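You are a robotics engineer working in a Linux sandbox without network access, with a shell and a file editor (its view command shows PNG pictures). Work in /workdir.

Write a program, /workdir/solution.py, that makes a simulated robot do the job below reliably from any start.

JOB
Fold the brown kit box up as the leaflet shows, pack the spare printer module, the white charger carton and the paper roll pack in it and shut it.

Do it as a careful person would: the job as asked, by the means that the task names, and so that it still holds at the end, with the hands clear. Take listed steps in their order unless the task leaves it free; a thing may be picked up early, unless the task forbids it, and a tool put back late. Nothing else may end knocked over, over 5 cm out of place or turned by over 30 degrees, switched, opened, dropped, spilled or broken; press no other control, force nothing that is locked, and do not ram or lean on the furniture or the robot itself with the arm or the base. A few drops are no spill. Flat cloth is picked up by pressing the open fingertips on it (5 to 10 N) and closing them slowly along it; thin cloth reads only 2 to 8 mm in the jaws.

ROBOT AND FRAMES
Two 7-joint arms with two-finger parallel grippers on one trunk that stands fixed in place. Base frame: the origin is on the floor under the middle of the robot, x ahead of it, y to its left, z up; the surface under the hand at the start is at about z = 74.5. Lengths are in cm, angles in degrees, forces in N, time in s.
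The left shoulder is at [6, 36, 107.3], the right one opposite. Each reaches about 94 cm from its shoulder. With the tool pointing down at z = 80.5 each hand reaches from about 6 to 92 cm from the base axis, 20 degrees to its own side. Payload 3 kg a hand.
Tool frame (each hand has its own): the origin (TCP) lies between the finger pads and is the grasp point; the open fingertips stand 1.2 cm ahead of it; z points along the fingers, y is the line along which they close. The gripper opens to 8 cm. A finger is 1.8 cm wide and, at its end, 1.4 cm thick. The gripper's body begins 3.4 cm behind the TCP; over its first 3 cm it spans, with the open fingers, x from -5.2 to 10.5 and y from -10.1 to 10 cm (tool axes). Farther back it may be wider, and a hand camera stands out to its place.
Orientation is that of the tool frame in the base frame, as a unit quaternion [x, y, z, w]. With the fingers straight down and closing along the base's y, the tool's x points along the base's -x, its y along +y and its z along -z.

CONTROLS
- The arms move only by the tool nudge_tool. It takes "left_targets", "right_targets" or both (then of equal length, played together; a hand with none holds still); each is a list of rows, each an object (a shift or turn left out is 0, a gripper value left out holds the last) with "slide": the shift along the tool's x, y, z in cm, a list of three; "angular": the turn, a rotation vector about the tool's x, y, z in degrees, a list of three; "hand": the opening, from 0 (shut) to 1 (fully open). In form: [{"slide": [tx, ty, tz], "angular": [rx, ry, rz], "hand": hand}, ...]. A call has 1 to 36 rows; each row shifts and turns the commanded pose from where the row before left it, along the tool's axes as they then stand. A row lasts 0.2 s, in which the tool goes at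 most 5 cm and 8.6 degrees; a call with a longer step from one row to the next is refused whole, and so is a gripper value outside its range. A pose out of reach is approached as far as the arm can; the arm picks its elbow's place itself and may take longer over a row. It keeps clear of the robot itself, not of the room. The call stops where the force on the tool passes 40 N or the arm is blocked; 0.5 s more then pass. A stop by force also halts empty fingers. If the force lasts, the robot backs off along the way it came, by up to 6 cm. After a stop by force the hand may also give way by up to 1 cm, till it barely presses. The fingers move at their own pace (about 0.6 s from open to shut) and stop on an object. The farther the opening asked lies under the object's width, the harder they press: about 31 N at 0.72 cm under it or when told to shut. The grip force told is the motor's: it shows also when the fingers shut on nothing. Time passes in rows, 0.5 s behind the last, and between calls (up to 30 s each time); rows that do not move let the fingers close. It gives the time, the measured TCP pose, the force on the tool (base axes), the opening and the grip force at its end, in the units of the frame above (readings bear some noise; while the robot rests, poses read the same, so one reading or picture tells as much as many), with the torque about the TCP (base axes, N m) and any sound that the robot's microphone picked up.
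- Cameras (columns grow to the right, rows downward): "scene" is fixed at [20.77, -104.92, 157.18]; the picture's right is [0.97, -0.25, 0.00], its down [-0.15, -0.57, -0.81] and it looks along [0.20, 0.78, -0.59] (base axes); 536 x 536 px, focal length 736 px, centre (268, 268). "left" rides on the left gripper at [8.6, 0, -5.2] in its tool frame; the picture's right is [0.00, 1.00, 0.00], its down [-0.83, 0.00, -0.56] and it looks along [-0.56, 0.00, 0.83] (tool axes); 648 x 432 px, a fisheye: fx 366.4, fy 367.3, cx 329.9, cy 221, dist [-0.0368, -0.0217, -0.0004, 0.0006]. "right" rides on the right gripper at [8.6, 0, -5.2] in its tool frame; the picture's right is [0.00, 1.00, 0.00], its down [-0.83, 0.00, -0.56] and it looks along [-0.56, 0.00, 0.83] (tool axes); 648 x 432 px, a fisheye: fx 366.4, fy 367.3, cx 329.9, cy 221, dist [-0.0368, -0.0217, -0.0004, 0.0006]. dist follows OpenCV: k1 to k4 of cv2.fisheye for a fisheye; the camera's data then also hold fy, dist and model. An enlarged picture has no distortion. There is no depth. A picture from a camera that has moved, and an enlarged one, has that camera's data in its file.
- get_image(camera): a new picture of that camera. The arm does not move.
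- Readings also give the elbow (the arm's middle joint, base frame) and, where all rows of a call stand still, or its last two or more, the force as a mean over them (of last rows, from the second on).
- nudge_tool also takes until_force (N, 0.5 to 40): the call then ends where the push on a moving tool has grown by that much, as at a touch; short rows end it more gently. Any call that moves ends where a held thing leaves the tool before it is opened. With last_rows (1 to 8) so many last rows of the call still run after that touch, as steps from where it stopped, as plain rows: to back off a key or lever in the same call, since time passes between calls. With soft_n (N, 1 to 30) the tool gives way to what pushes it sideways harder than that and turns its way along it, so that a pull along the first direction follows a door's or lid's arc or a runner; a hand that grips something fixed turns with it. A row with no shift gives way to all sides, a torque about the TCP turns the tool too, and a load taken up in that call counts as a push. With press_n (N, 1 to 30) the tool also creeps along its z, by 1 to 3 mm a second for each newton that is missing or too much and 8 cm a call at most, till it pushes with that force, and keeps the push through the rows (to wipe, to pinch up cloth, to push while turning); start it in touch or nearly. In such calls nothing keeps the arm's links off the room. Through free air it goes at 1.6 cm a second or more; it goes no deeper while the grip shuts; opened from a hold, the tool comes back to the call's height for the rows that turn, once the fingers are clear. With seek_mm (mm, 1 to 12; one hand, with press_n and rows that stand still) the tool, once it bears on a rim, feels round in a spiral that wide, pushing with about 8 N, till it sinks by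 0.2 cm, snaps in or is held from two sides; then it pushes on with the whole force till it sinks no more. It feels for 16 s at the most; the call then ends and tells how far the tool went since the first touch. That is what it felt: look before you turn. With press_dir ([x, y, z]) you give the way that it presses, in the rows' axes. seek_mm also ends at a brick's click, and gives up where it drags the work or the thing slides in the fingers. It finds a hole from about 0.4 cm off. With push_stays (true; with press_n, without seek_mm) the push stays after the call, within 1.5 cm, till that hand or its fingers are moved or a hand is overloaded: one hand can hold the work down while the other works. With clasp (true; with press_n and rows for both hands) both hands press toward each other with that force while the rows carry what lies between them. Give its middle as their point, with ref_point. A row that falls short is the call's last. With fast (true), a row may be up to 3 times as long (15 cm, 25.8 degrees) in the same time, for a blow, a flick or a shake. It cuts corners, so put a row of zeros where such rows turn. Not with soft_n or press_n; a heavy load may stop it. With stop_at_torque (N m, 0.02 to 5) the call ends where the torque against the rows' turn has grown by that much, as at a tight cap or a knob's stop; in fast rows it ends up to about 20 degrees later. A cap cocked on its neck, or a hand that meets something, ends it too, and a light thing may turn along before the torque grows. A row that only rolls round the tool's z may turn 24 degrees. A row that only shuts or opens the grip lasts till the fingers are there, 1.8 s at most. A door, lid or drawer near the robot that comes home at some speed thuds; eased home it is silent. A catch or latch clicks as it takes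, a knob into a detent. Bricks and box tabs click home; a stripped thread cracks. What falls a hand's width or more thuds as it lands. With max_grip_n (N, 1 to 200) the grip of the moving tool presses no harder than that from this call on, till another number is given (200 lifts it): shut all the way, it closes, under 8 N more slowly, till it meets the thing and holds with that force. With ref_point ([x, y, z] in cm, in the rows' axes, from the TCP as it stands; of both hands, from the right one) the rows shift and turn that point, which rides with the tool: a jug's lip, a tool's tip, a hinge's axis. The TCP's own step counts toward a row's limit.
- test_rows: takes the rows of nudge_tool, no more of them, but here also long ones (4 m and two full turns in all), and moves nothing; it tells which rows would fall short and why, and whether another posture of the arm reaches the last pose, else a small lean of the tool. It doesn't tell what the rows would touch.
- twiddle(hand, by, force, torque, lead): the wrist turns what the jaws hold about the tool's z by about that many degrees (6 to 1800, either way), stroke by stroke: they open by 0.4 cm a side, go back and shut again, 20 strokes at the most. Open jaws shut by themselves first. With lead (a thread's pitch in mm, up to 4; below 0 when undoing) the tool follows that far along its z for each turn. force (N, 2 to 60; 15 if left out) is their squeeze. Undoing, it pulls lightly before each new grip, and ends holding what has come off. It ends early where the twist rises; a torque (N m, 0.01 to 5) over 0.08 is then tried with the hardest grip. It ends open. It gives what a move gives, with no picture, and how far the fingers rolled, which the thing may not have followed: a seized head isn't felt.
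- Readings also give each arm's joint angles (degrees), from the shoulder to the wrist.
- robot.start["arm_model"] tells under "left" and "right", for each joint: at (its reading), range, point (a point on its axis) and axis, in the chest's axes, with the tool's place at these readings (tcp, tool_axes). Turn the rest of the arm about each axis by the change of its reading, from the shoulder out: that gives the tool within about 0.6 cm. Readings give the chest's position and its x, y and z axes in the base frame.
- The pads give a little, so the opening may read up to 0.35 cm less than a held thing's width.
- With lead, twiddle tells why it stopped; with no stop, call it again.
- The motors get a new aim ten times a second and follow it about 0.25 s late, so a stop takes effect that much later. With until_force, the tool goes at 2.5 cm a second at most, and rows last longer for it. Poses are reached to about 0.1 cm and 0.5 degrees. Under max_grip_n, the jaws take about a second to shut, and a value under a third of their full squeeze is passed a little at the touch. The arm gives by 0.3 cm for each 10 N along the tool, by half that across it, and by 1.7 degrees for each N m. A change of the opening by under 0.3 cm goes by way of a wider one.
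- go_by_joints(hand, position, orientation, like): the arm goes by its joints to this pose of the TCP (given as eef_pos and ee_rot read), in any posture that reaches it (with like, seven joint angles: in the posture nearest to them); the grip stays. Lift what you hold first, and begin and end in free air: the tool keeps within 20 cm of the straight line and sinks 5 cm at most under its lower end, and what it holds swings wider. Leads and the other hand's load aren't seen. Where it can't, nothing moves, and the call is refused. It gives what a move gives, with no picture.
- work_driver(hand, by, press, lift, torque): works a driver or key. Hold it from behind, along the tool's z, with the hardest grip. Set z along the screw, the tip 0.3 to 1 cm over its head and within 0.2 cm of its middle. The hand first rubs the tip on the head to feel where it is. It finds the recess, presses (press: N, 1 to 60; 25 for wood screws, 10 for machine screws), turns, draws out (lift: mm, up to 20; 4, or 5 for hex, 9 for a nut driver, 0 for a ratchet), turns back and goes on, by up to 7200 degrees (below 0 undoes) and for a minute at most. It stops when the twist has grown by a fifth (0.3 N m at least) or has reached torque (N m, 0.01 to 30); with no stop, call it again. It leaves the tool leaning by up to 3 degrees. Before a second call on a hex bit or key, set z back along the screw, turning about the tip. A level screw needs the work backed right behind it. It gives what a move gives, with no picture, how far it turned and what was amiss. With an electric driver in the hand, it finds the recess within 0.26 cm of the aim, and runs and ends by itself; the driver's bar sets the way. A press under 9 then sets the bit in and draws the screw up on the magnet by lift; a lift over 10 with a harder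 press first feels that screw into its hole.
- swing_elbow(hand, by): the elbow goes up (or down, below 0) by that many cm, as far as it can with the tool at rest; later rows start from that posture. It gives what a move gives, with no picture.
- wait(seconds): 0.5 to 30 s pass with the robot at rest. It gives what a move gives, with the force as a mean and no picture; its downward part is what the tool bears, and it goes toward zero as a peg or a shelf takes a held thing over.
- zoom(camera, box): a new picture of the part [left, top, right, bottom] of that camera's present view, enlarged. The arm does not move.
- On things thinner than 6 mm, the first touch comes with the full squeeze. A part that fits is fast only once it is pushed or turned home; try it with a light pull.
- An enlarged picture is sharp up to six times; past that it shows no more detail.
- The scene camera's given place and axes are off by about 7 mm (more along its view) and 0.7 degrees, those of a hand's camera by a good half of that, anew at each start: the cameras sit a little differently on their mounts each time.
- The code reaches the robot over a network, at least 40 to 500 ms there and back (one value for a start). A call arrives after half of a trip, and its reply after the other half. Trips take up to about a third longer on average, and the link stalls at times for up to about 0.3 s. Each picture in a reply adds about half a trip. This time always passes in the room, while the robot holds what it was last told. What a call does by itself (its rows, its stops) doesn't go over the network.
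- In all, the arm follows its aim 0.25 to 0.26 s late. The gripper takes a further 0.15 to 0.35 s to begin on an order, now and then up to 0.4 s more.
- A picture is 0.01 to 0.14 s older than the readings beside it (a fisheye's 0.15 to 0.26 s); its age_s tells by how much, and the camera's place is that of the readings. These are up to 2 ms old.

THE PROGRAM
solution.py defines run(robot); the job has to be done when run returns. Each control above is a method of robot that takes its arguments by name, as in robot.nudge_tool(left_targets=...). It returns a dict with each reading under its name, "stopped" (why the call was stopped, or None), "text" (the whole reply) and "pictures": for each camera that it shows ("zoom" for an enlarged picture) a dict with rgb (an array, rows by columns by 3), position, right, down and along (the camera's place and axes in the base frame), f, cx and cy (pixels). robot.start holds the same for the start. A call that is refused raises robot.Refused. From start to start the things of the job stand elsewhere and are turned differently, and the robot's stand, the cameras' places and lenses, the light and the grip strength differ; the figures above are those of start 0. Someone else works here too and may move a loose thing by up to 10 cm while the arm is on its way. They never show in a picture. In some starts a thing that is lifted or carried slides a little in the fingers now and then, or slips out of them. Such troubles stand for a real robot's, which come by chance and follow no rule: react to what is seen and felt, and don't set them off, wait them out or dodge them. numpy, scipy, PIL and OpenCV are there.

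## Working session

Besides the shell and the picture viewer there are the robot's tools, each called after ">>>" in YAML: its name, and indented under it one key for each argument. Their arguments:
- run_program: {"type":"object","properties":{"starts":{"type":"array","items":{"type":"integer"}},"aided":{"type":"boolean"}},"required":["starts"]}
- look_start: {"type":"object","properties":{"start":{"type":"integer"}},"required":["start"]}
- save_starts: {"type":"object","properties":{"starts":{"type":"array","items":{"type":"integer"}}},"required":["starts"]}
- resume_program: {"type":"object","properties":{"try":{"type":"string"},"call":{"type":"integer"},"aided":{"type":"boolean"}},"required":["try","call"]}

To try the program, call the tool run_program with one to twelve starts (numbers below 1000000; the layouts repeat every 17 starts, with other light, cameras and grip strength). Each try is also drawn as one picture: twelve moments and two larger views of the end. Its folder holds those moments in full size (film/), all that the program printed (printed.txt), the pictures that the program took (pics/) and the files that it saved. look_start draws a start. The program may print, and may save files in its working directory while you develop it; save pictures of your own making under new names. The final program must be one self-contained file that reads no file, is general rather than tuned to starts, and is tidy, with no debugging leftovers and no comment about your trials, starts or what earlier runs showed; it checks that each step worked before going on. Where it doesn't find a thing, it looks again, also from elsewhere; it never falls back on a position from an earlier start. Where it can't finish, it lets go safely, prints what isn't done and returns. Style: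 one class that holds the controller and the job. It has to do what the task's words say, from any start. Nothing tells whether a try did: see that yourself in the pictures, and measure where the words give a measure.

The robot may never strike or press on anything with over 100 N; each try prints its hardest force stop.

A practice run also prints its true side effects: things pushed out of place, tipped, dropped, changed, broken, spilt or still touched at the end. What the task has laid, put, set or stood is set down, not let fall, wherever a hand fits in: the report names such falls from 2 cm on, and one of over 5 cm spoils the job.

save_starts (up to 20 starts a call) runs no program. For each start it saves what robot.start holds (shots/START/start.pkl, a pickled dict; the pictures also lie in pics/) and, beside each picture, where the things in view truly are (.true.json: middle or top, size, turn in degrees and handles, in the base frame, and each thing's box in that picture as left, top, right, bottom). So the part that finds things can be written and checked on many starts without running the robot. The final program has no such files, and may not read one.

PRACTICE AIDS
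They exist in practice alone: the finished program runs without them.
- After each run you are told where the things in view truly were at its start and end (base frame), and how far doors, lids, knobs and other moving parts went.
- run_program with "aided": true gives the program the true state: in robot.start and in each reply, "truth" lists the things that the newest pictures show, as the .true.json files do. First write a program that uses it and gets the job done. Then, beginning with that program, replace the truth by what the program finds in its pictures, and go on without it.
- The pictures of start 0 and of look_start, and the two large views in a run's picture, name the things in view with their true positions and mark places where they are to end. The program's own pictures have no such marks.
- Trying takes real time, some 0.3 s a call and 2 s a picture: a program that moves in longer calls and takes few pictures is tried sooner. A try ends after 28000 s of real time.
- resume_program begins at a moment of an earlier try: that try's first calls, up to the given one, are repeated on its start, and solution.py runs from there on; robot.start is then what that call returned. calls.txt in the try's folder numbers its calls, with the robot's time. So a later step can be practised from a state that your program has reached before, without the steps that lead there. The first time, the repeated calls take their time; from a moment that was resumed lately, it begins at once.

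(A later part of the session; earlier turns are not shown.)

```bash
cd /workdir; sed -n 1,340p src/d_job.py
```

```text
    # ------------------------------------------------------------------ looking

    @staticmethod
    def viewpoint(target, distance, heading=180., lean=30.):
        """The tool pose, with open fingers, whose camera looks at a point of the table from this distance."""
        axes = pointing_down(level(heading), level(heading), -lean)
        eye = np.array([*target[:2], TABLE]) - distance * axes @ CAMERA_AXES[:, 2]
        return eye - axes @ CAMERA, axes, WIDEST

    def look(self, hand, target, distance, heading=180., lean=30., half=40., clear=False):
        """Takes a shot of the table around the target; with clear, the other hand makes way."""
        goals = {other: self.standby(other) for other in HANDS if clear}
        self.travel(exact=False, **{**goals, hand: self.viewpoint(target, distance, heading, lean)})
        self.untwist()
        return self.shoot(hand, target, half)

    def look_at_box(self, *unsure, middle=(0, -7), heading=180., lean=30.):
        """Measures the box's place and the angles of the unsure creases, from farther away if need be."""
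        target = placed((*middle, 0), self.place)
        for distance, swing in ((38, 0), (46, 35), (50, -35)):
            shot = self.look('right', target, distance, heading + swing, lean, clear=not self.holding)
            if self.locate(shot, *unsure):
                return shot
        raise RuntimeError('the box is not to be seen')

    def survey(self):
        """Finds the blank, the leaflet and the table's edge, and how both cameras sit on their mounts."""
        self.travel(exact=False, left=self.viewpoint((52, 20), 52, lean=15), right=self.viewpoint((52, -26), 52, lean=15))
        shots = [self.shoot('right', (52, -22), 45), self.shoot('left', (52, 5))]
        for heading in (270, 350):
            place = self.search_box(shots[0], np.arange(-90, 90, 3))
            shots.append(self.look('right', placed((0, -7, 0), place), 38, heading, 25))
        self.travel(exact=False, right=self.standby('right'), left=self.viewpoint((52, 2), 52, lean=15))
        shots.append(self.shoot('left', (52, -5)))
        shots.append(self.look('left', placed((0, 6, 0), place), 32, 100, 20))
        place, _, mounts, share = self.fit_box(shots, place, self.folds, HANDS)
        if share < .8:
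            return False
        self.place, self.mounts = place, mounts
        self.leaflet = self.find_leaflet(shots)
        edge = self.find_table_edge(shots)
        self.stations = {name: self.station(place, reach, edge) for name, (place, reach) in STATIONS.items()}
        return True

    def past_leaflet(self, points):
        """How far points stand past the leaflet's leaning face; negative ones are clear of it."""
        if self.leaflet is None:
            return np.full(len(points), -np.inf)
        along = unit(self.leaflet[1] - self.leaflet[0])
        offsets = points[:, :2] - self.leaflet.mean(0)
        beside = np.abs(offsets @ along) - np.linalg.norm(self.leaflet[1] - self.leaflet[0]) / 2 - 1
        return np.minimum(offsets @ [along[1], -along[0]] - LEAFLET_SLOPE * (points[:, 2] - TABLE), -beside)

    def station(self, place, reach, edge):
        """Shifts a work station so that the box bears on the table and the work clears the leaflet."""
        place = np.array([max(place[0], edge + 9), *place[1:]], float)
        while self.past_leaflet(placed(reach, place)).max() > -.3 and place[0] > edge + 7:
            place[0] -= .25
        return place

    def look_for_things(self, names):
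        """Finds these things on the table, from other places too if need be; gives the first shot."""
        missing, first = set(names), None
        for target, heading in (((52, 14), 180), ((58, 0), 180), ((50, 26), 180), ((50, 8), 100), ((45, -12), 150)):
            shot = self.look('left', target, 48, heading, 15, clear=True)
            first = first or shot
            for name in sorted(missing):
                place = self.find_thing(shot, name)
                if place is not None:
                    self.things[name] = place
                    missing.remove(name)
            if not missing:
                return first
        raise RuntimeError(f'not to be seen: {", ".join(sorted(missing))}')

    def look_at_thing(self, name):
        """Measures a thing's place from close by."""
        for _ in range(3):
            target = self.things[name]
            away = target[:2] - SHOULDER['left']
            far = np.linalg.norm(away) > 66
            heading = 180 + np.degrees(np.arctan2(away[1], away[0])) * far
            shot = self.look('left', target, 28, heading, 3 if far else 22, half=24, clear=True)
            place = self.find_thing(shot, name, near=target)
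            if place is None:
                self.look_for_things([name])
                continue
            self.things[name] = place
            if np.linalg.norm(place[:2] - target[:2]) < 4:
                return
        raise RuntimeError(f'the {name} is not to be seen from close by')

    # ------------------------------------------------------------------ carrying things

    def grasps(self, name, wide=False):
        """The ways to grip a thing where it lies, the best first; the cost grows with what is in the way."""
        thing, place, options = THINGS[name], self.things[name], []
        for quarter in range(0, 4, 1 if wide else 2):
            heading = (place[2] + 90 * quarter + 60) % 360 - 60
            camera, width = level(heading), thing.size[1 - quarter % 2]
            homeward = np.array([*SHOULDER['left'] - place[:2], 0])
            lean = np.clip(3.5 * (np.linalg.norm(homeward) - 76), 0, 16)
            axes = pointing_down(camera, camera * np.sign(camera @ homeward), lean)
            tip = np.array([*place[:2], TABLE + thing.size[2] - thing.depth]) - thing.off * camera * (not wide)
            opening = min(WIDEST, width + 1.6)
            fingers = tip + np.array([(x, side * (opening / 2 + y), 0) for x in (-1, 1) for side in (-1, 1)
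                                      for y in (0, 1.9)]) @ axes.T
            cost = (max(0, self.past_leaflet(tip + (HAND_OUTLINE - TIP) @ axes.T).max() + 1)
                    + lean / 8 * (1 - abs(camera @ unit(homeward))) + 3 * (heading < -15))
            for other in self.things.keys() - {name}:
                local = (fingers - placed((0, 0, 0), self.things[other])) @ turn(UP, self.things[other][2])
                gap = (np.abs(local[:, :2]) - np.divide(THINGS[other].size[:2], 2)).max(1).min()
                cost += max(0, .3 - gap)
            options.append(SimpleNamespace(
                cost=cost, liking=cost + .3 * (quarter % 2) + abs(heading - 180) / 900, heading=heading, lean=lean,
                pose=(tip - axes @ TIP, axes), width=width, opening=opening, across=quarter % 2))
        return sorted(options, key=lambda option: option.liking)

    def pick(self, name, grasp, lift):
        """Grips a thing and lifts it."""
        position, axes = grasp.pose
        hover = THINGS[name].depth + 1
        self.fly('left', (position + hover * UP, axes, grasp.opening))
        if self.go('left', grasp.pose, step=.5, until_force=5) and self.pose('left')[0][2] > position[2] + .4:
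            raise RuntimeError(f'a finger met something beside the {name}')
        if abs(self.grip('left', 0, max_grip_n=20) - grasp.width) > .5:
            self.grip('left', grasp.opening)
            raise RuntimeError(f'the {name} was not between the fingers')
        self.shift('left', lift * UP, step=2)

    def set_down(self, name, grasp, pose):
        """Carries the gripped thing level to over a pose, lowers it till it stands and lets go."""
        (position, axes), (goal, goal_axes) = self.aim['left'], pose
        if self.leaflet is not None and position[0] > self.leaflet[1, 0] - 3:
            self.go('left', (np.array([self.leaflet[1, 0] - 3, *position[1:]]), axes), step=3)
        self.travel(0., left=(np.array([*goal[:2], position[2]]), goal_axes))
        if abs(self.reply['left_opening'] - grasp.width) > 1:
            raise RuntimeError(f'the {name} slipped out')
        self.go('left', (np.array([*goal[:2], position[2] - .3]), goal_axes), step=.5)
        self.go('left', (goal + .5 * DOWN, goal_axes), step=.3, until_force=3)
        self.grip('left', grasp.width + .6, max_grip_n=200)
        self.shift('left', 7 * UP, step=1.5)

    def work_area(self):
        """The outline of the part of the table that the box and the fingers will sweep."""
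        corners = [placed([(x, y, 0) for x in (-wide, wide) for y in (-33, front)], place) for place, wide, front in (
            (self.place, 13, 17), (self.stations['near side'], 17, 19.5), (self.stations['walls'], 17, 23),
            (self.stations['lid'], 14, 12))]
        return cv2.convexHull(np.concatenate(corners)[:, :2].astype(np.float32))

    def clear_the_way(self):
        """Moves aside each thing that lies in the work area or could not be packed from where it lies."""
        area = self.work_area()

        def clearance(point):
            return -cv2.pointPolygonTest(area, (float(point[0]), float(point[1])), True)

        for _ in range(7):
            shot = self.look_for_things(THINGS)
            awkward = [name for name, place in self.things.items()
                       if clearance(place) < 4.4 or self.grasps(name)[0].cost > .2 or self.grasps(name)[0].lean]
            if not awkward:
                return True
            name = min(awkward, key=lambda name: self.grasps(name, wide=True)[0].liking
                       - (clearance(self.things[name]) < 4.4))
            self.look_at_thing(name)
            own = self.fill(shot, [placed(prism([(x, y) for x in (-5, 5) for y in (-4.2, 4.2)], 3.5), self.things[name])])
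            room = cv2.erode(((shot.classes == MAT) | (own > 0)).astype(np.uint8),
                             np.ones((int(9 / CELL), int(9.5 / CELL))), borderValue=0)
            spots = [spot for spot in shot.corner + 8 * CELL * np.argwhere(room[::8, ::8])[:, ::-1]
                     if clearance(spot) > 5.2 and 30 < np.linalg.norm(spot - SHOULDER['left']) < 70
                     and self.past_leaflet(np.array([[*spot, TABLE]]))[0] < -12
                     and all(np.linalg.norm(spot - place[:2]) > 9 for other, place in self.things.items() if other != name)]
            if not spots:
                raise RuntimeError(f'there is no room to put the {name} aside')
            spot = min(spots, key=lambda spot: np.linalg.norm(spot - self.things[name][:2]))
            grasp = self.grasps(name, wide=True)[0]
            heading = min((90, 270) if grasp.across else (0, 180), key=lambda angle: abs(angle - grasp.heading))
            spin, (position, axes) = turn(UP, heading - grasp.heading), grasp.pose
            self.pick(name, grasp, 4.)
            offset = position - [*self.things[name][:2], 0]
            self.set_down(name, grasp, (np.array([*spot, 0]) + spin @ offset, spin @ axes))
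        return False

    # ------------------------------------------------------------------ folding the tray

    def is_at(self, station):
        return np.all(np.abs(self.place - self.stations[station]) < (1, 1, 2.5))

    def slide(self, station):
        """Brings the box to a station and lets go of it."""
        for _ in range(4):
            if self.is_at(station) or 8 < self.folds['near side'] < 65:
                return
            if self.folds['near side'] < 65:
                self.drag(station)
            else:
                self.carry(station)
                self.release()
                self.shift('left', 7 * UP)
        raise RuntimeError('the box does not slide to its station')

    def drag(self, station):
        """Slides the flat blank, caged between the shut fingers in two of its inner corners."""
        nook = np.array([9.2, -28.65, 0])
        tight = self.past_leaflet(placed(nook + (HAND_OUTLINE - CAMERA_CORNER) @ pointing_down(-X).T, self.place)).max()
        corners = {'left': (pointing_down(-X), BACK_CORNER, np.array([-9.35, 14.95, 0]), Y - X),
                   'right': (pointing_down(-X, -X, 12 * (tight > -1.5)), CAMERA_CORNER, nook, X - Y)}
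        sag = dict.fromkeys(HANDS, 0.)

        def cage(play, height):
            return {hand: (*self.put(axes, edge, corner + play * away + (height + sag[hand]) * UP), 0)
                    for hand, (axes, edge, corner, away) in corners.items()}

        def lead(play, height, way=np.zeros(3), rows=1):
            poses = []
            for _ in range(rows):
                self.place = self.place + way / rows
                poses.append(cage(play, height))
            met = self.move(**{hand: [pose[hand] for pose in poses] for hand in HANDS},
                            step=.3 if rows == 1 else 2, until_force=12)
            for hand in HANDS:
                sag[hand] += .5 * (self.aim[hand][0][2] - self.pose(hand)[0][2] - sag[hand])
            return met

        self.travel(**cage(.8, 1.2))
        if not any(lead(play, height) for play, height in ((.8, .5), (.8, .2), (.2, .15))):
            way = self.stations[station] - self.place
            count = int(np.linalg.norm(way * (1, 1, .5)) / 4) + 1
            any(lead(.2, .15, way / count, 10) for _ in range(count))
        self.move(**{hand: [(self.aim[hand][0] + UP, self.aim[hand][1])] for hand in HANDS}, step=.3, until_force=40)
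        self.look_at_box()

    def peel(self, hand, hinge, outward, length, top, lean, force):
        """Lifts a panel that lies flat on the table by its edge.

        The fingers push against the edge, walk it up by rocking from one to the other, get under it and rise.
        """
        gap, half = 2., 2.4
        flat = pointing_down(outward)
        along = flat[:, 1]
        first, second = BACK_CORNER + half * Y, BACK_CORNER - half * Y
        twist, rock = np.degrees(.13 / half), np.degrees(.3 / half)

        def axes(roll, yaw, leaning=0.):
            return (turn(np.cross(UP, outward), leaning) @ turn(np.cross(outward, along), yaw * twist)
                    @ turn(np.cross(along, UP), roll * rock) @ flat)

        def height():
            return min(self.where(hand, (x, y, 1.24), True)[2] for x in (-.9, .9) for y in (-half, half))

        start = np.array([*(hinge + (length + .5) * outward + half * along)[:2], .7])
        self.fly(hand, (*self.put(axes(0, 1), first, start), gap))
        self.shift(hand, (.32 - height()) * UP, step=.2, rest=1)
        for _ in range(5):
            self.shift(hand, (.11 - height()) * UP, step=.12, rest=1)
            if self.shift(hand, -1.4 * outward, step=.15, until_force=2.5) and height() < .19:
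                break
            self.shift(hand, (start - self.where(hand, first)) @ outward * outward, step=.3)
        else:
            raise RuntimeError('the edge of the card was not felt')
        self.stay(hand, 2, **self.pressing(hand, -outward, force))
        edge, pivot, way = self.where(hand, first) @ outward, self.where(hand, second), []
        for roll, yaw, give in ((.35, 1, .05), (.7, 1, .15), (1, 1, .25), (1, .4, .4), (1, 0, .6), (1, -.4, .4), (1, -1, .25)):
            tool = axes(roll, yaw)
            behind = max(0, outward @ tool @ (second - first))
            way.append(self.put(tool, second, pivot + outward * (edge - pivot @ outward - give / length + behind)))
        self.go(hand, *way, **self.pressing(hand, -outward, force))
        contact, lowest, way = second - .5 * UP, np.degrees(.6 / length), []
        origin = self.where(hand, contact)
        for part in np.linspace(0, 1, 10)[1:]:
            inward, rise = np.subtract(cos_sin(lowest + part * (top - lowest)), cos_sin(lowest)) * length
            way.append(self.put(axes(max(0, 1 - 1.5 * part), -min(1, 3 - 3 * part), lean * part), contact,
                                origin + (inward - .1 * rise) * outward + rise * UP))
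        self.go(hand, *way, rest=1, **self.pressing(hand, -outward, force))

    def fold_side(self, side):
        """Creases a side well past upright, so that it springs back to upright."""
        sign, name = SIDES[side], f'{side} side'
        worker, holder = HANDS if side == 'near' else HANDS[::-1]
        self.slide(name)
        outward, hinge = sign * X, np.array([9.66 * sign, -5.5 * sign, CARD / 2])

        def under(angle, radius, lean):
            cos, sin = cos_sin(angle)
            return self.put(pointing_down(outward, outward, lean), BACK_CORNER,
                            hinge + radius * (cos * outward + sin * UP) + CARD / 2 * (sin * outward - cos * UP))

        holding = pointing_down(-outward, -outward, 15 if side == 'near' else 0)
        self.travel(**{worker: self.put(pointing_down(outward), TIP, (17 * sign, -11 * sign, 11)),
                       holder: self.put(holding, TIP, (-6 * sign, 5.5 * sign, 11))})
        self.pin(holder, (-5 * sign, 4.4 * sign), holding, 4.8, 22)
        if self.folds[name] < 35:
            self.peel(worker, hinge, outward, 5.05 * cos_sin(self.folds[name])[0], 36, 20, 6)
        else:
            self.fly(worker, (*under(15, 6, 20), 2.))
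        self.go(worker, *map(under, np.linspace(40, 161, 16), np.linspace(4.3, 4.2, 16), np.linspace(20, 28, 16)),
                step=1.5, rest=41)
        self.go(worker, *map(under, np.linspace(135, 75, 5), np.linspace(4.2, 4.6, 5), np.linspace(28, 15, 5)), step=1.5)
        self.shift(worker, (2 * sign, -5.5 * sign, 8))
        self.unpin(holder)
        self.folds.update({name: 90., f'{side} back ear': -25., f'{side} front ear': -25.})
        self.look_at_box(name)
        return self.folds[name] > 83

    def swing_ear(self, hand, pose_at, clearance):
        """Sweeps an ear well past square with the shut fingers and lets it spring back."""
        self.fly(hand, (*pose_at(0, clearance), 0), 10.)
        self.go(hand, *map(pose_at, np.linspace(0, 156, 12)), step=1.2, rest=15)
        self.go(hand, *map(pose_at, (130, 110, 90, 75, 60)), step=1.5)

    def fold_front_ear(self, side):
        """Folds an ear in, then nudges its side, which has leant out meanwhile, back to upright."""
        sign, name = SIDES[side], f'{side} front ear'

        def pose_at(angle, clearance=0.):
            mirror = np.array([sign, 1, 1])
            facing = level(max(angle, 45)) * mirror
            return self.put(pointing_down(facing, facing, np.interp(angle, (30, 90, 130), (10, 6, 0))), TIP,
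                            ((9.66, 7.55, 1.3) + 4 * level(angle + 90) + (1.04 + clearance) * level(angle)) * mirror)

        self.slide(name if side == 'far' else 'walls')
        self.travel(left=self.put(pointing_down(-X), TIP, (-8, 18, 13)))
        self.pin('right', (4, -20), pointing_down(-Y), WIDEST, 16)
        self.swing_ear('left', pose_at, 4.2)
        self.shift('left', 5.5 * UP)
        self.go('left', *(self.put(pointing_down(sign * X), BACK_CORNER, (x * sign, 5, z))
                          for x, z in ((12.5, 7), (12.5, 3.8), (11, 3.8))))
        self.shift('left', -2 * sign * X, step=.3, until_force=2.5)
        self.shift('left', 1.5 * sign * X, step=.5)
        self.unpin('right')
        self.folds[name] = 88.
        self.look_at_box(name)
        return self.folds[name] > 45

    def fork(self, toward, camera, finger, where, lean, gap):
        """The pose with the inner tip of the finger behind (-1) or ahead (1) at a place, and the opening."""
        side = finger * np.sign(pointing_down(camera)[:, 1] @ toward)
        return *self.put(pointing_down(camera, toward, lean), TIP + side * gap / 2 * Y, where), gap
```

```bash
cd /workdir; sed -n 340,660p src/d_job.py; cat src/dev.py
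```

```text
    def fold_front_wall(self):
        """Raises the front wall, rolls its inner wall over the ears and presses the tabs into their slots."""
        def behind_inner_wall(wall, bend, distance, lean):
            return self.put(pointing_down(Y, Y, lean), BACK_CORNER, (0, 7.88, CARD / 2) + 5.12 * upright(wall)
                            + .7 * upright(wall + bend / 2) + distance * upright(wall + bend)
                            + CARD / 2 * upright(wall + bend - 90))

        def astride(y, z, lean, gap=4.3):
            return self.fork(Y, -X, -1, (-3.3, y, z), lean, gap)

        self.slide('walls')
        self.pin('right', (4, -10), pointing_down(-X, Y, .5), WIDEST, 20)
        if self.folds['front wall'] < 20:
            self.peel('left', np.array([0, 7.88, CARD / 2]), Y, 10.77, 30, 20, 5)
            self.go('left', *(behind_inner_wall(wall, bend, 3.5, lean) for wall, bend, lean in (
                (28, 20, 20), (38, 25, 20), (50, 32, 18), (65, 40, 15), (80, 48, 15), (88, 58, 15), (88, 75, 15),
                (88, 92, 15))), step=1., rest=3)
            if np.linalg.norm(self.force('left')) < 2:
                raise RuntimeError('the front wall slipped off the fingers')
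            self.go('left', *(behind_inner_wall(wall, bend, 3.5, 15) for wall, bend in ((80, 65), (60, 50), (38, 30))),
                    step=1.5)
            self.shift('left', (0, 2, 5))
        clicks = self.clicks
        self.fly('left', astride(15.5, 7.2, 20), 13.)
        self.go('left', *(astride(*stage) for stage in (
            (11, 8, 20), (8, 8.4, 20), (6.5, 7.7, 20), (5.2, 6.6, 20), (4.3, 5.4, 20), (4.1, 4.2, 12), (4, 2.8, 5),
            (3.9, 1.1, 0))), step=.7, rest=1)
        for gap in (3.2, 2.2, 1.4):
            self.go('left', astride(8.2 - gap, 1.1, 0, gap), step=.3, rest=3)
        self.go('left', astride(7.55, 1.1, 0, 0), rest=4, max_grip_n=200)
        if self.reply['left_opening'] > .6:
            for _ in range(3):
                if self.clicks < clicks + 2:
                    self.go('left', astride(6.1, 1.3, -2, 3.), rest=3, max_grip_n=200)
                    self.go('left', astride(7.6, 1.3, -2, 0), rest=6)
                    self.stay('left', 14, **self.pressing('left', DOWN, 27))
                    self.stay('left', 10, max_grip_n=15, **self.pressing('left', DOWN, 25))
        self.grip('left', 3.2, max_grip_n=200)
        self.unpin('right')
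        self.folds['front wall'] = 90.
        self.look_at_box('front wall')
        return self.clicks > clicks and self.folds['front wall'] > 80

    def fold_back_ear(self, side):
        sign, name = SIDES[side], f'{side} back ear'

        def pose_at(angle, clearance=0.):
            mirror = np.array([sign, -1, 1])
            facing = np.clip(angle, 80, 120) if side == 'near' else 85
            cos, sin = cos_sin(angle - facing)
            return self.put(pointing_down(level(facing) * mirror * sign), TIP, mirror * (
                (9.66, 7.55, 2.6) + 3.6 * level(angle + 90) + (.14 + .9 * cos + 2.1 * abs(sin) + clearance) * level(angle)))

        if side == 'near':
            self.slide('walls')
            self.pin('right', (6, -27), pointing_down(-X, X, 15), 5.6, 14)
            self.swing_ear('left', pose_at, 3.3)
            self.unpin('right')
        else:
            self.carry(name)
            self.bear_down()
            self.swing_ear('right', pose_at, 3.3)
        self.folds[name] = 87.
        self.look_at_box(name, middle=(0, -13))
        return self.folds[name] > 60

    # ------------------------------------------------------------------ holding the tray

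    def relax(self):
        """Takes the load off the left hand as it pinches a wall."""
        for _ in range(2):
            if np.linalg.norm(self.force('left')) > 3:
                position, axes = self.aim['left']
                self.go('left', (position + self.force('left') * (.015, .015, .028), axes), rest=2)
        self.aim['left'] = self.pose('left')

    def release(self):
        self.relax()
        self.grip('left', 3.2)
        self.holding = False

    def carry(self, station):
        """Pinches the front wall, or before that is up the near side, and slides the box to a station."""
        if not self.holding:
            camera, spot = (-X, (-5, 7.55, 2)) if self.folds['front wall'] > 80 else (Y, (-9.6, 0, 2))
            self.travel(right=self.standby('right'))
            self.fly('left', (*self.put(pointing_down(camera), TIP, spot), 3.6), 9.)
            self.holding = True
            if not (.6 < self.grip('left', 0, max_grip_n=200) < 1.3 or camera is Y):
                raise RuntimeError('the front wall was not between the fingers')
        self.relax()
        if not self.is_at(station):
            point, axes = self.where('left'), self.axes.T @ self.aim['left'][1]
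            self.place = self.stations[station].copy()
            self.go('left', self.put(axes, np.zeros(3), point + .1 * UP), step=1.5, swing=3, rest=2)
            self.look_at_box(middle=(0, -13))
            self.relax()

    def bear_down(self, force=22):
        self.stay('left', 8, push_stays=True, **self.pressing('left', DOWN, force))

    def tip_tray(self, angle):
        """Tips the pinched tray about its front edge, so that the lid leaves the table; gives the level pose."""
        self.relax()
        point, axes = self.where('left') + .1 * UP, self.axes.T @ self.aim['left'][1]
        tilt, edge = turn(-X, angle), 8 * Y
        self.go('left', self.put(tilt @ axes, np.zeros(3), edge + tilt @ (point - edge)), swing=2, rest=2)
        return self.put(axes, np.zeros(3), point)

    # ------------------------------------------------------------------ the lid

    def behind_lid(self, wall, lid, distance, lean, up_finger=0.):
        """The right hand's pose behind the lid, at a distance from its crease, for angles of wall and lid."""
        axes, normal = pointing_down(-Y, -Y, lean), upright(270 - wall - lid)
        point, proud = (BACK_CORNER - up_finger * UP, 0.) if up_finger else (TIP, .9 * abs(axes[:, 0] @ normal))
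        return self.put(axes, point, (3, -7.88, CARD / 2) + 5.17 * upright(180 - wall)
                        + distance * upright(180 - wall - lid) + (CARD / 2 + proud) * normal)

    def get_under_lid(self, edge):
        """Gets the right hand under the lid's edge, this far from its crease, and raises it halfway."""
        level_pose = self.tip_tray(9)
        position, axes = self.behind_lid(9, 5, edge, 35, 2.6)
        self.fly('right', (position - 4.5 * self.axes @ Y, axes, 2.4))
        self.go('right', (position, axes), step=1, rest=1)
        self.go('left', level_pose, swing=2, rest=2)
        self.bear_down()
        self.go('right', *(self.behind_lid(wall, .65 * wall, edge, 35, 2.6) for wall in (15, 24, 33)),
                *(self.behind_lid(wall, .65 * wall, edge - 3, 35) for wall in (42, 51, 60)), step=1.5, rest=1)

    def fold_back_wall(self):
        """Raises the back wall against the ears, then lays the lid out again for its wings and flap."""
        self.carry('far wing')
        self.get_under_lid(19.1)
        self.go('right', self.behind_lid(72, 36, 9, 42), self.behind_lid(86, 38, 6.5, 45), step=1, rest=6)
        raised = np.linalg.norm(self.force('right')) > 1.2
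        self.go('right', *(self.behind_lid(*stage) for stage in ((72, 36, 9, 42), (55, 30, 13, 38), (32, 18, 17, 40))),
                step=2)
        self.shift('right', -5 * Y)
        arc = [self.put(pointing_down(-X), TIP, (0, -7.88, CARD) + 19 * upright(180 - angle))
               for angle in (76, 60, 45, 30, 15, 1.5)]
        self.fly('right', (*arc[0], 0), 27.)
        self.go('right', *arc[1:], step=1.5, rest=8)
        self.shift('right', 9 * UP, step=2)
        self.folds.update({'back wall': 2., 'lid': 6.})
        self.look_at_box(middle=(0, -13))
        return raised

    def pinch_over(self, crease, outward, camera, height):
        """Bends a panel of the lid by shutting the leaning jaws on its edge and rolling them over."""
        def jaws(lean, z=height, out=0.):
            return self.put(turn(-X, 10) @ pointing_down(camera, outward, lean), TIP + 2.2 * UP,
                            crease + z * UP + out * outward + .25 * Y)

        level_pose = self.tip_tray(7)
        self.fly('right', (*jaws(30, 8, 1.3), WIDEST))
        self.go('right', jaws(30, out=1.3), jaws(30), step=1, rest=1)
        self.grip('right', 0)
        self.go('right', *map(jaws, (15, 0, -15, -30)), swing=5, rest=1)
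        self.go('right', jaws(0), jaws(15), (*jaws(15), 5.), swing=6, rest=3)
        self.go('left', level_pose, swing=2, rest=2)

    def fold_wing(self, side):
        """Creases a wing of the lid nearly flat, so that it springs back to square."""
        outward, name = SIDES[side] * X, f'{side} wing'
        crease = 9.2 * outward - 22 * Y

        def ahead(out, z, lean):
            return self.fork(outward, -Y, 1, crease + out * outward + z * UP, lean, 5.)

        self.carry('far wing' if side == 'far' else 'lid')
        if self.folds[name] < 45:
            self.pinch_over(crease, outward, -Y, 2.)
        else:
            self.fly('right', ahead(3.8, 3, 0), 10.)
        self.bear_down(26)
        self.go('right', ahead(2.2, 3.8, 0), ahead(0, 3.8, -8), ahead(-2.2, 3.3, -10), step=.8, rest=1)
        self.go('right', ahead(-3.6, 2.2, -7), ahead(-4.4, 1.2, -4), step=.6, rest=15)
        self.go('right', ahead(-3.5, 3, -4), ahead(-1, 5, -4), ahead(.5, 7, 0), ahead(.5, 12, 0), step=1.5)
        self.folds[name] = 92.
        self.look_at_box(name, middle=(0, -16))
        return self.folds[name] > 85

    def fold_flap(self):
        """Creases the flap only part of the way: its spring against the front wall keeps the lid shut."""
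        self.carry('lid')
        self.pinch_over(-27.85 * Y, -Y, -X, 3.)
        self.shift('right', 9 * UP, step=1.5)
        self.folds['flap'] = 62.
        self.look_at_box('flap', middle=(0, -16))
        return self.folds['flap'] > 35

    # ------------------------------------------------------------------ packing and shutting

    def is_packed(self, name, shot):
        """Tells whether a thing lies in its place in the tray, and notes where it is."""
        wanted = placed((*THINGS[name].place, 0), self.place)
        place = self.find_thing(shot, name, near=wanted, floor=CARD)
        if place is None:
            return False
        self.things[name] = place
        askew = (place[2] - self.place[2] + 90) % 180 - 90
        return np.linalg.norm(place[:2] - wanted[:2]) < .9 and abs(askew) < 10

    def pack(self, name):
        thing = THINGS[name]
        if self.holding:
            self.release()
            self.look_at_box()
        self.look_at_thing(name)
        grasp = self.grasps(name)[0]
        self.pick(name, grasp, 6.4)
        tip = (thing.place[0] + thing.off, thing.place[1], CARD + thing.size[2] - thing.depth)
        self.set_down(name, grasp, self.put(pointing_down(-X), TIP, tip))
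        self.things[name] = np.array([*placed((*thing.place, 0), self.place)[:2], self.place[2]])
        shot = self.look('left', self.place, 32)
        return self.locate(shot) and self.is_packed(name, shot)

    def shut(self):
        """Swings the lid over, tucks the flap in behind the front wall and presses the lid home."""
        def on_flap(lid, flap, distance):
            return self.fork(Y, -X, 1, (-2, -7.88, 5.31) + 14.8 * upright(lid) + distance * upright(lid - flap)
                             + CARD / 2 * upright(lid - flap + 90), 27, 4.)

        self.carry('lid')
        if self.folds['back wall'] < 20:
            self.get_under_lid(14.8)
            self.go('right', self.behind_lid(42, 27, 11.8, 35), self.behind_lid(25, 15, 11.8, 45), step=2)
        else:
            position, axes = self.behind_lid(20, 15, 11.8, 45)
            self.fly('right', (position - 3 * self.axes @ Y, axes, 2.4), 24.)
        self.folds.update({'back wall': 40., 'lid': 35.})
        self.release()
        self.go('left', self.put(pointing_down(-X), CAMERA_CORNER, (-4, 7.5, 8)),
                (*self.put(pointing_down(Y, Y, 42), CAMERA_CORNER, (-4, 7.65, 7)), 1.6), step=2, rest=1)
        self.touch_down('left', 18)
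        self.go('right', *(self.behind_lid(*stage) for stage in (
            (42, 27, 11.8, 35), (60, 36, 11.8, 35), (72, 36, 9, 42), (80, 38, 6.5, 45), (84, 48, 5, 45))), step=1, rest=1)
        self.unpin('left')
        self.shift('left', (0, 7, 3.5))
        self.go('right', self.behind_lid(84, 57, 5, 45), self.behind_lid(86, 65, 5, 45), step=.4, rest=1)
        position, axes, gap = on_flap(45, 62, 3)
        self.go('left', (position + self.axes @ (0, 6, -1), axes, gap), (position + self.axes @ (0, 2, 0), axes), rest=1)
        self.aim['left'] = self.pose('left')
        self.go('left', *(on_flap(lid, 62, 3) for lid in (38, 31, 23)), step=1, rest=1)
        self.shift('right', (0, -.7, 1.2), step=.6)
        self.go('right', *(self.put(pointing_down(-Y, -Y, 30), BACK_CORNER, (3, y, z))
                           for y, z in ((-9.5, 7.5), (-9.5, 4.2), (-8.02, 4.2))), step=1, rest=1)
        self.go('left', *(on_flap(*stage) for stage in (
            (23, 80, 2.8), (22, 95, 2.6), (21, 106, 2.5), (17, 106, 2.5), (13, 105, 2.5))), step=.3, rest=2)
        rear = self.where('left', TIP - gap / 2 * Y)
        self.go('left', self.fork(Y, -X, -1, rear, 10, gap), self.fork(Y, -X, -1, rear - .8 * UP, -4, gap), swing=4, rest=1)
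        self.shift('left', (5.1 - self.where('left', TIP)[2]) * UP, step=.3, until_force=10)
        self.shift('left', 4 * UP, step=.5)
        self.shift('right', -3 * Y, step=.5)
        self.folds.update({'back wall': 88., 'lid': 94., 'flap': 86.})
        self.look_at_box('lid', middle=(0, 3), heading=265., lean=5.)
        return self.folds['lid'] > 84

    # ------------------------------------------------------------------ the job

    def steps(self):
        """The job in its order: what is to be done, the method, its arguments and the creases that it bends."""
        return [
            ('find the blank', self.survey, (), ()),
            ('clear the work area', self.clear_the_way, (), ()),
            *((f'fold the {side} side', self.fold_side, (side,), (f'{side} side',)) for side in SIDES),
            *((f'fold the {side} front ear', self.fold_front_ear, (side,), (f'{side} front ear',))
              for side in ('far', 'near')),
            ('fold and lock the front wall', self.fold_front_wall, (), ('front wall',)),
            *((f'fold the {side} back ear', self.fold_back_ear, (side,), (f'{side} back ear',)) for side in SIDES),
            ('fold the back wall', self.fold_back_wall, (), ('back wall', 'lid')),
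            ('fold the far wing', self.fold_wing, ('far',), ('far wing',)),
            ('fold the flap', self.fold_flap, (), ('flap',)),
            ('fold the near wing', self.fold_wing, ('near',), ('near wing',)),
            *((f'pack the {name}', self.pack, (name,), ()) for name in THINGS),
            ('shut the lid', self.shut, (), ('back wall', 'lid')),
        ]

    def attempt(self, what, step, arguments, creases):
        """Does a step till its check is met; after a mishap it lets go and looks at the box anew."""
        for _ in range(4):
            try:
                if step(*arguments):
                    return True
                print(f'{what}: did not take')
            except (RuntimeError, self.robot.Refused) as trouble:
                print(f'{what}: {trouble}')
                self.recover(creases)
        return False

    def recover(self, creases):
        for _ in range(2):
            try:
                self.let_go()
                if self.stations:
                    self.look_at_box(*creases)
                return
            except (RuntimeError, self.robot.Refused) as trouble:
                print(f'while letting go: {trouble}')

    def work(self):
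        steps = self.steps()
        while steps and self.attempt(*steps[0]):
            steps.pop(0)
        try:
            self.let_go()
        except (RuntimeError, self.robot.Refused) as trouble:
            print(f'while letting go: {trouble}')
        print(f'Not done: {"; ".join(step[0] for step in steps)}.' if steps else 'The box is folded, packed and shut.')


def run(robot):
    KitBoxPacker(robot).work()


import json, pickle, base64, time
np.set_printoptions(suppress=True, precision=2, linewidth=200)
class Spy:
    def __init__(s, robot): s.r=robot; s.start=robot.start; s.Refused=robot.Refused; s.n=OFFSET; s.truth={}; s.see(robot.start); s.log=open('log.txt','w'); s.owner=None
    def see(s, r):
        for t in r.get('truth',[]): s.truth[t['name']]=t
    def angles(s): return ' '.join(f"{''.join(w[0] for w in k[14:].split())}={t['now']:.0f}" for k,t in sorted(s.truth.items()) if 'now' in t and abs(t['now'])>.5)
    def __getattr__(s, name):
        def call(**kw):
            import sys
            r=getattr(s.r,name)(**kw); s.n+=1; s.see(r); o=s.owner
            f=sys._getframe(); names=[]
            while f and len(names)<3:
                if f.f_code.co_name not in ('call','move','go','shift','stay','fly','travel'): names.append(f'{f.f_code.co_name}:{f.f_lineno}')
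                f=f.f_back
            line=f"#{s.n} {r.get('time',0):.0f} {'<'.join(names[:2])} "
            if name=='nudge_tool':
                for h in HANDS:
                    if h+'_targets' in kw: line+=f"{h[0]}{o.axes.T@(r[h+'_eef_pos']-placed((0,0,0),o.place))} F{np.round(o.axes.T@r.get(h+'_mean force',r[h+'_force']),1)} o{r[h+'_opening']} "
                b=s.truth.get('brown kit box')
                if b: line+=f"box{np.round(o.axes.T@(b['centre']-placed((0,0,0),o.place)),1)} {(b['yaw']-o.place[2])%360-180:.0f} "
                line+=s.angles()+(' STOP '+r['stopped'][:150] if r['stopped'] else '')
                for h in HANDS:
                    if h+'_targets' in kw and o.leaflet is not None:
                        p,R=o.aim[h]; worst=-9
                        for row in kw[h+'_targets']:
                            p=p+R@row.get('slide',[0,0,0]); R=R@Rotation.from_rotvec(row.get('angular',[0,0,0]),degrees=True).as_matrix()
                            pts=p+HAND_OUTLINE@R.T; pts=pts[pts[:,2]<TABLE+28]
                            if len(pts): worst=max(worst,o.past_leaflet(pts).max())
                        if worst>0: line+=f' !!LEAFLET {h} {worst:.1f}'
                line+=''.join(' !!'+l.replace('out of reach, approached as far as the arm can','OOR')[:200] for l in r['text'].split('\n') if 'out of reach' in l or 'heard' in l)
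            if 'left_elbow' in r:
                with open('joints.txt','a') as f: f.write(f"#{s.n} {names[0]} "+' '.join(f"{h[0]} {np.round(r[h+'_eef_pos']).astype(int)} q{np.round(r[h+'_joint angles']).astype(int)} e{np.round(r[h+'_elbow']).astype(int)}" for h in HANDS)+'\n')
            s.log.write(line+'\n'); s.log.flush()
            return r
        return call
class Dev(KitBoxPacker):
    KEYS=('mounts','place','folds','things','leaflet','stations','holding','clicks','aim')
    def attempt(self, what, step, arguments, creases):
        pickle.dump(({k:getattr(self,k) for k in self.KEYS},what),open(f'state_{self.robot.n}.pkl','wb'))
        self.robot.log.write(f'== {what} at {self.robot.n}\n')
        if STOP and what.startswith(STOP): return False
        ok=super().attempt(what, step, arguments, creases)
        b=self.robot.truth.get('brown kit box')
        e=np.array([*(self.place[:2]-b['centre'][:2]),(self.place[2]-b['yaw'])%360-180]) if b else self.place
        line=f"#{self.robot.n} {what[5:]} {'' if ok else 'FAILED'} {e} "+' '.join(f'{self.folds[c]:.0f}' for c in creases)
        self.robot.log.write('   '+line+' | '+self.robot.angles()+'\n')
        if what.startswith('find'): self.robot.log.write(f'   {self.mounts} {self.leaflet} {self.stations}\n')
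        if VERBOSE or not ok: print(line)
        return ok
    def locate(self, shot, *unsure):
        ok=super().locate(shot,*unsure)
        self.robot.log.write(f"   locate {ok} {self.place} share {self.fit_box([shot],self.place,self.folds)[3]:.2f} "+' '.join(f"{''.join(w[0] for w in k.split())}={v:.0f}" for k,v in self.folds.items() if v)+'\n')
        return ok
    def find_thing(self, shot, name, **kw):
        p=super().find_thing(shot,name,**kw); t=[t for k,t in self.robot.truth.items() if name in k]
        self.robot.log.write(f"   find {name} {p} true {[(x['centre'],x['yaw'],x['tilt']) for x in t]}\n")
        return p
    def steps(self):
        steps=super().steps()
        while FIRST and steps[0][0]!=FIRST: steps.pop(0)
        return steps
def run(robot):
    global FIRST
    spy=Spy(robot); job=spy.owner=Dev(spy); FIRST=None
    if STATE:
        state,FIRST=pickle.loads(base64.b64decode(STATE)); job.__dict__.update(state)
    job.work()
```

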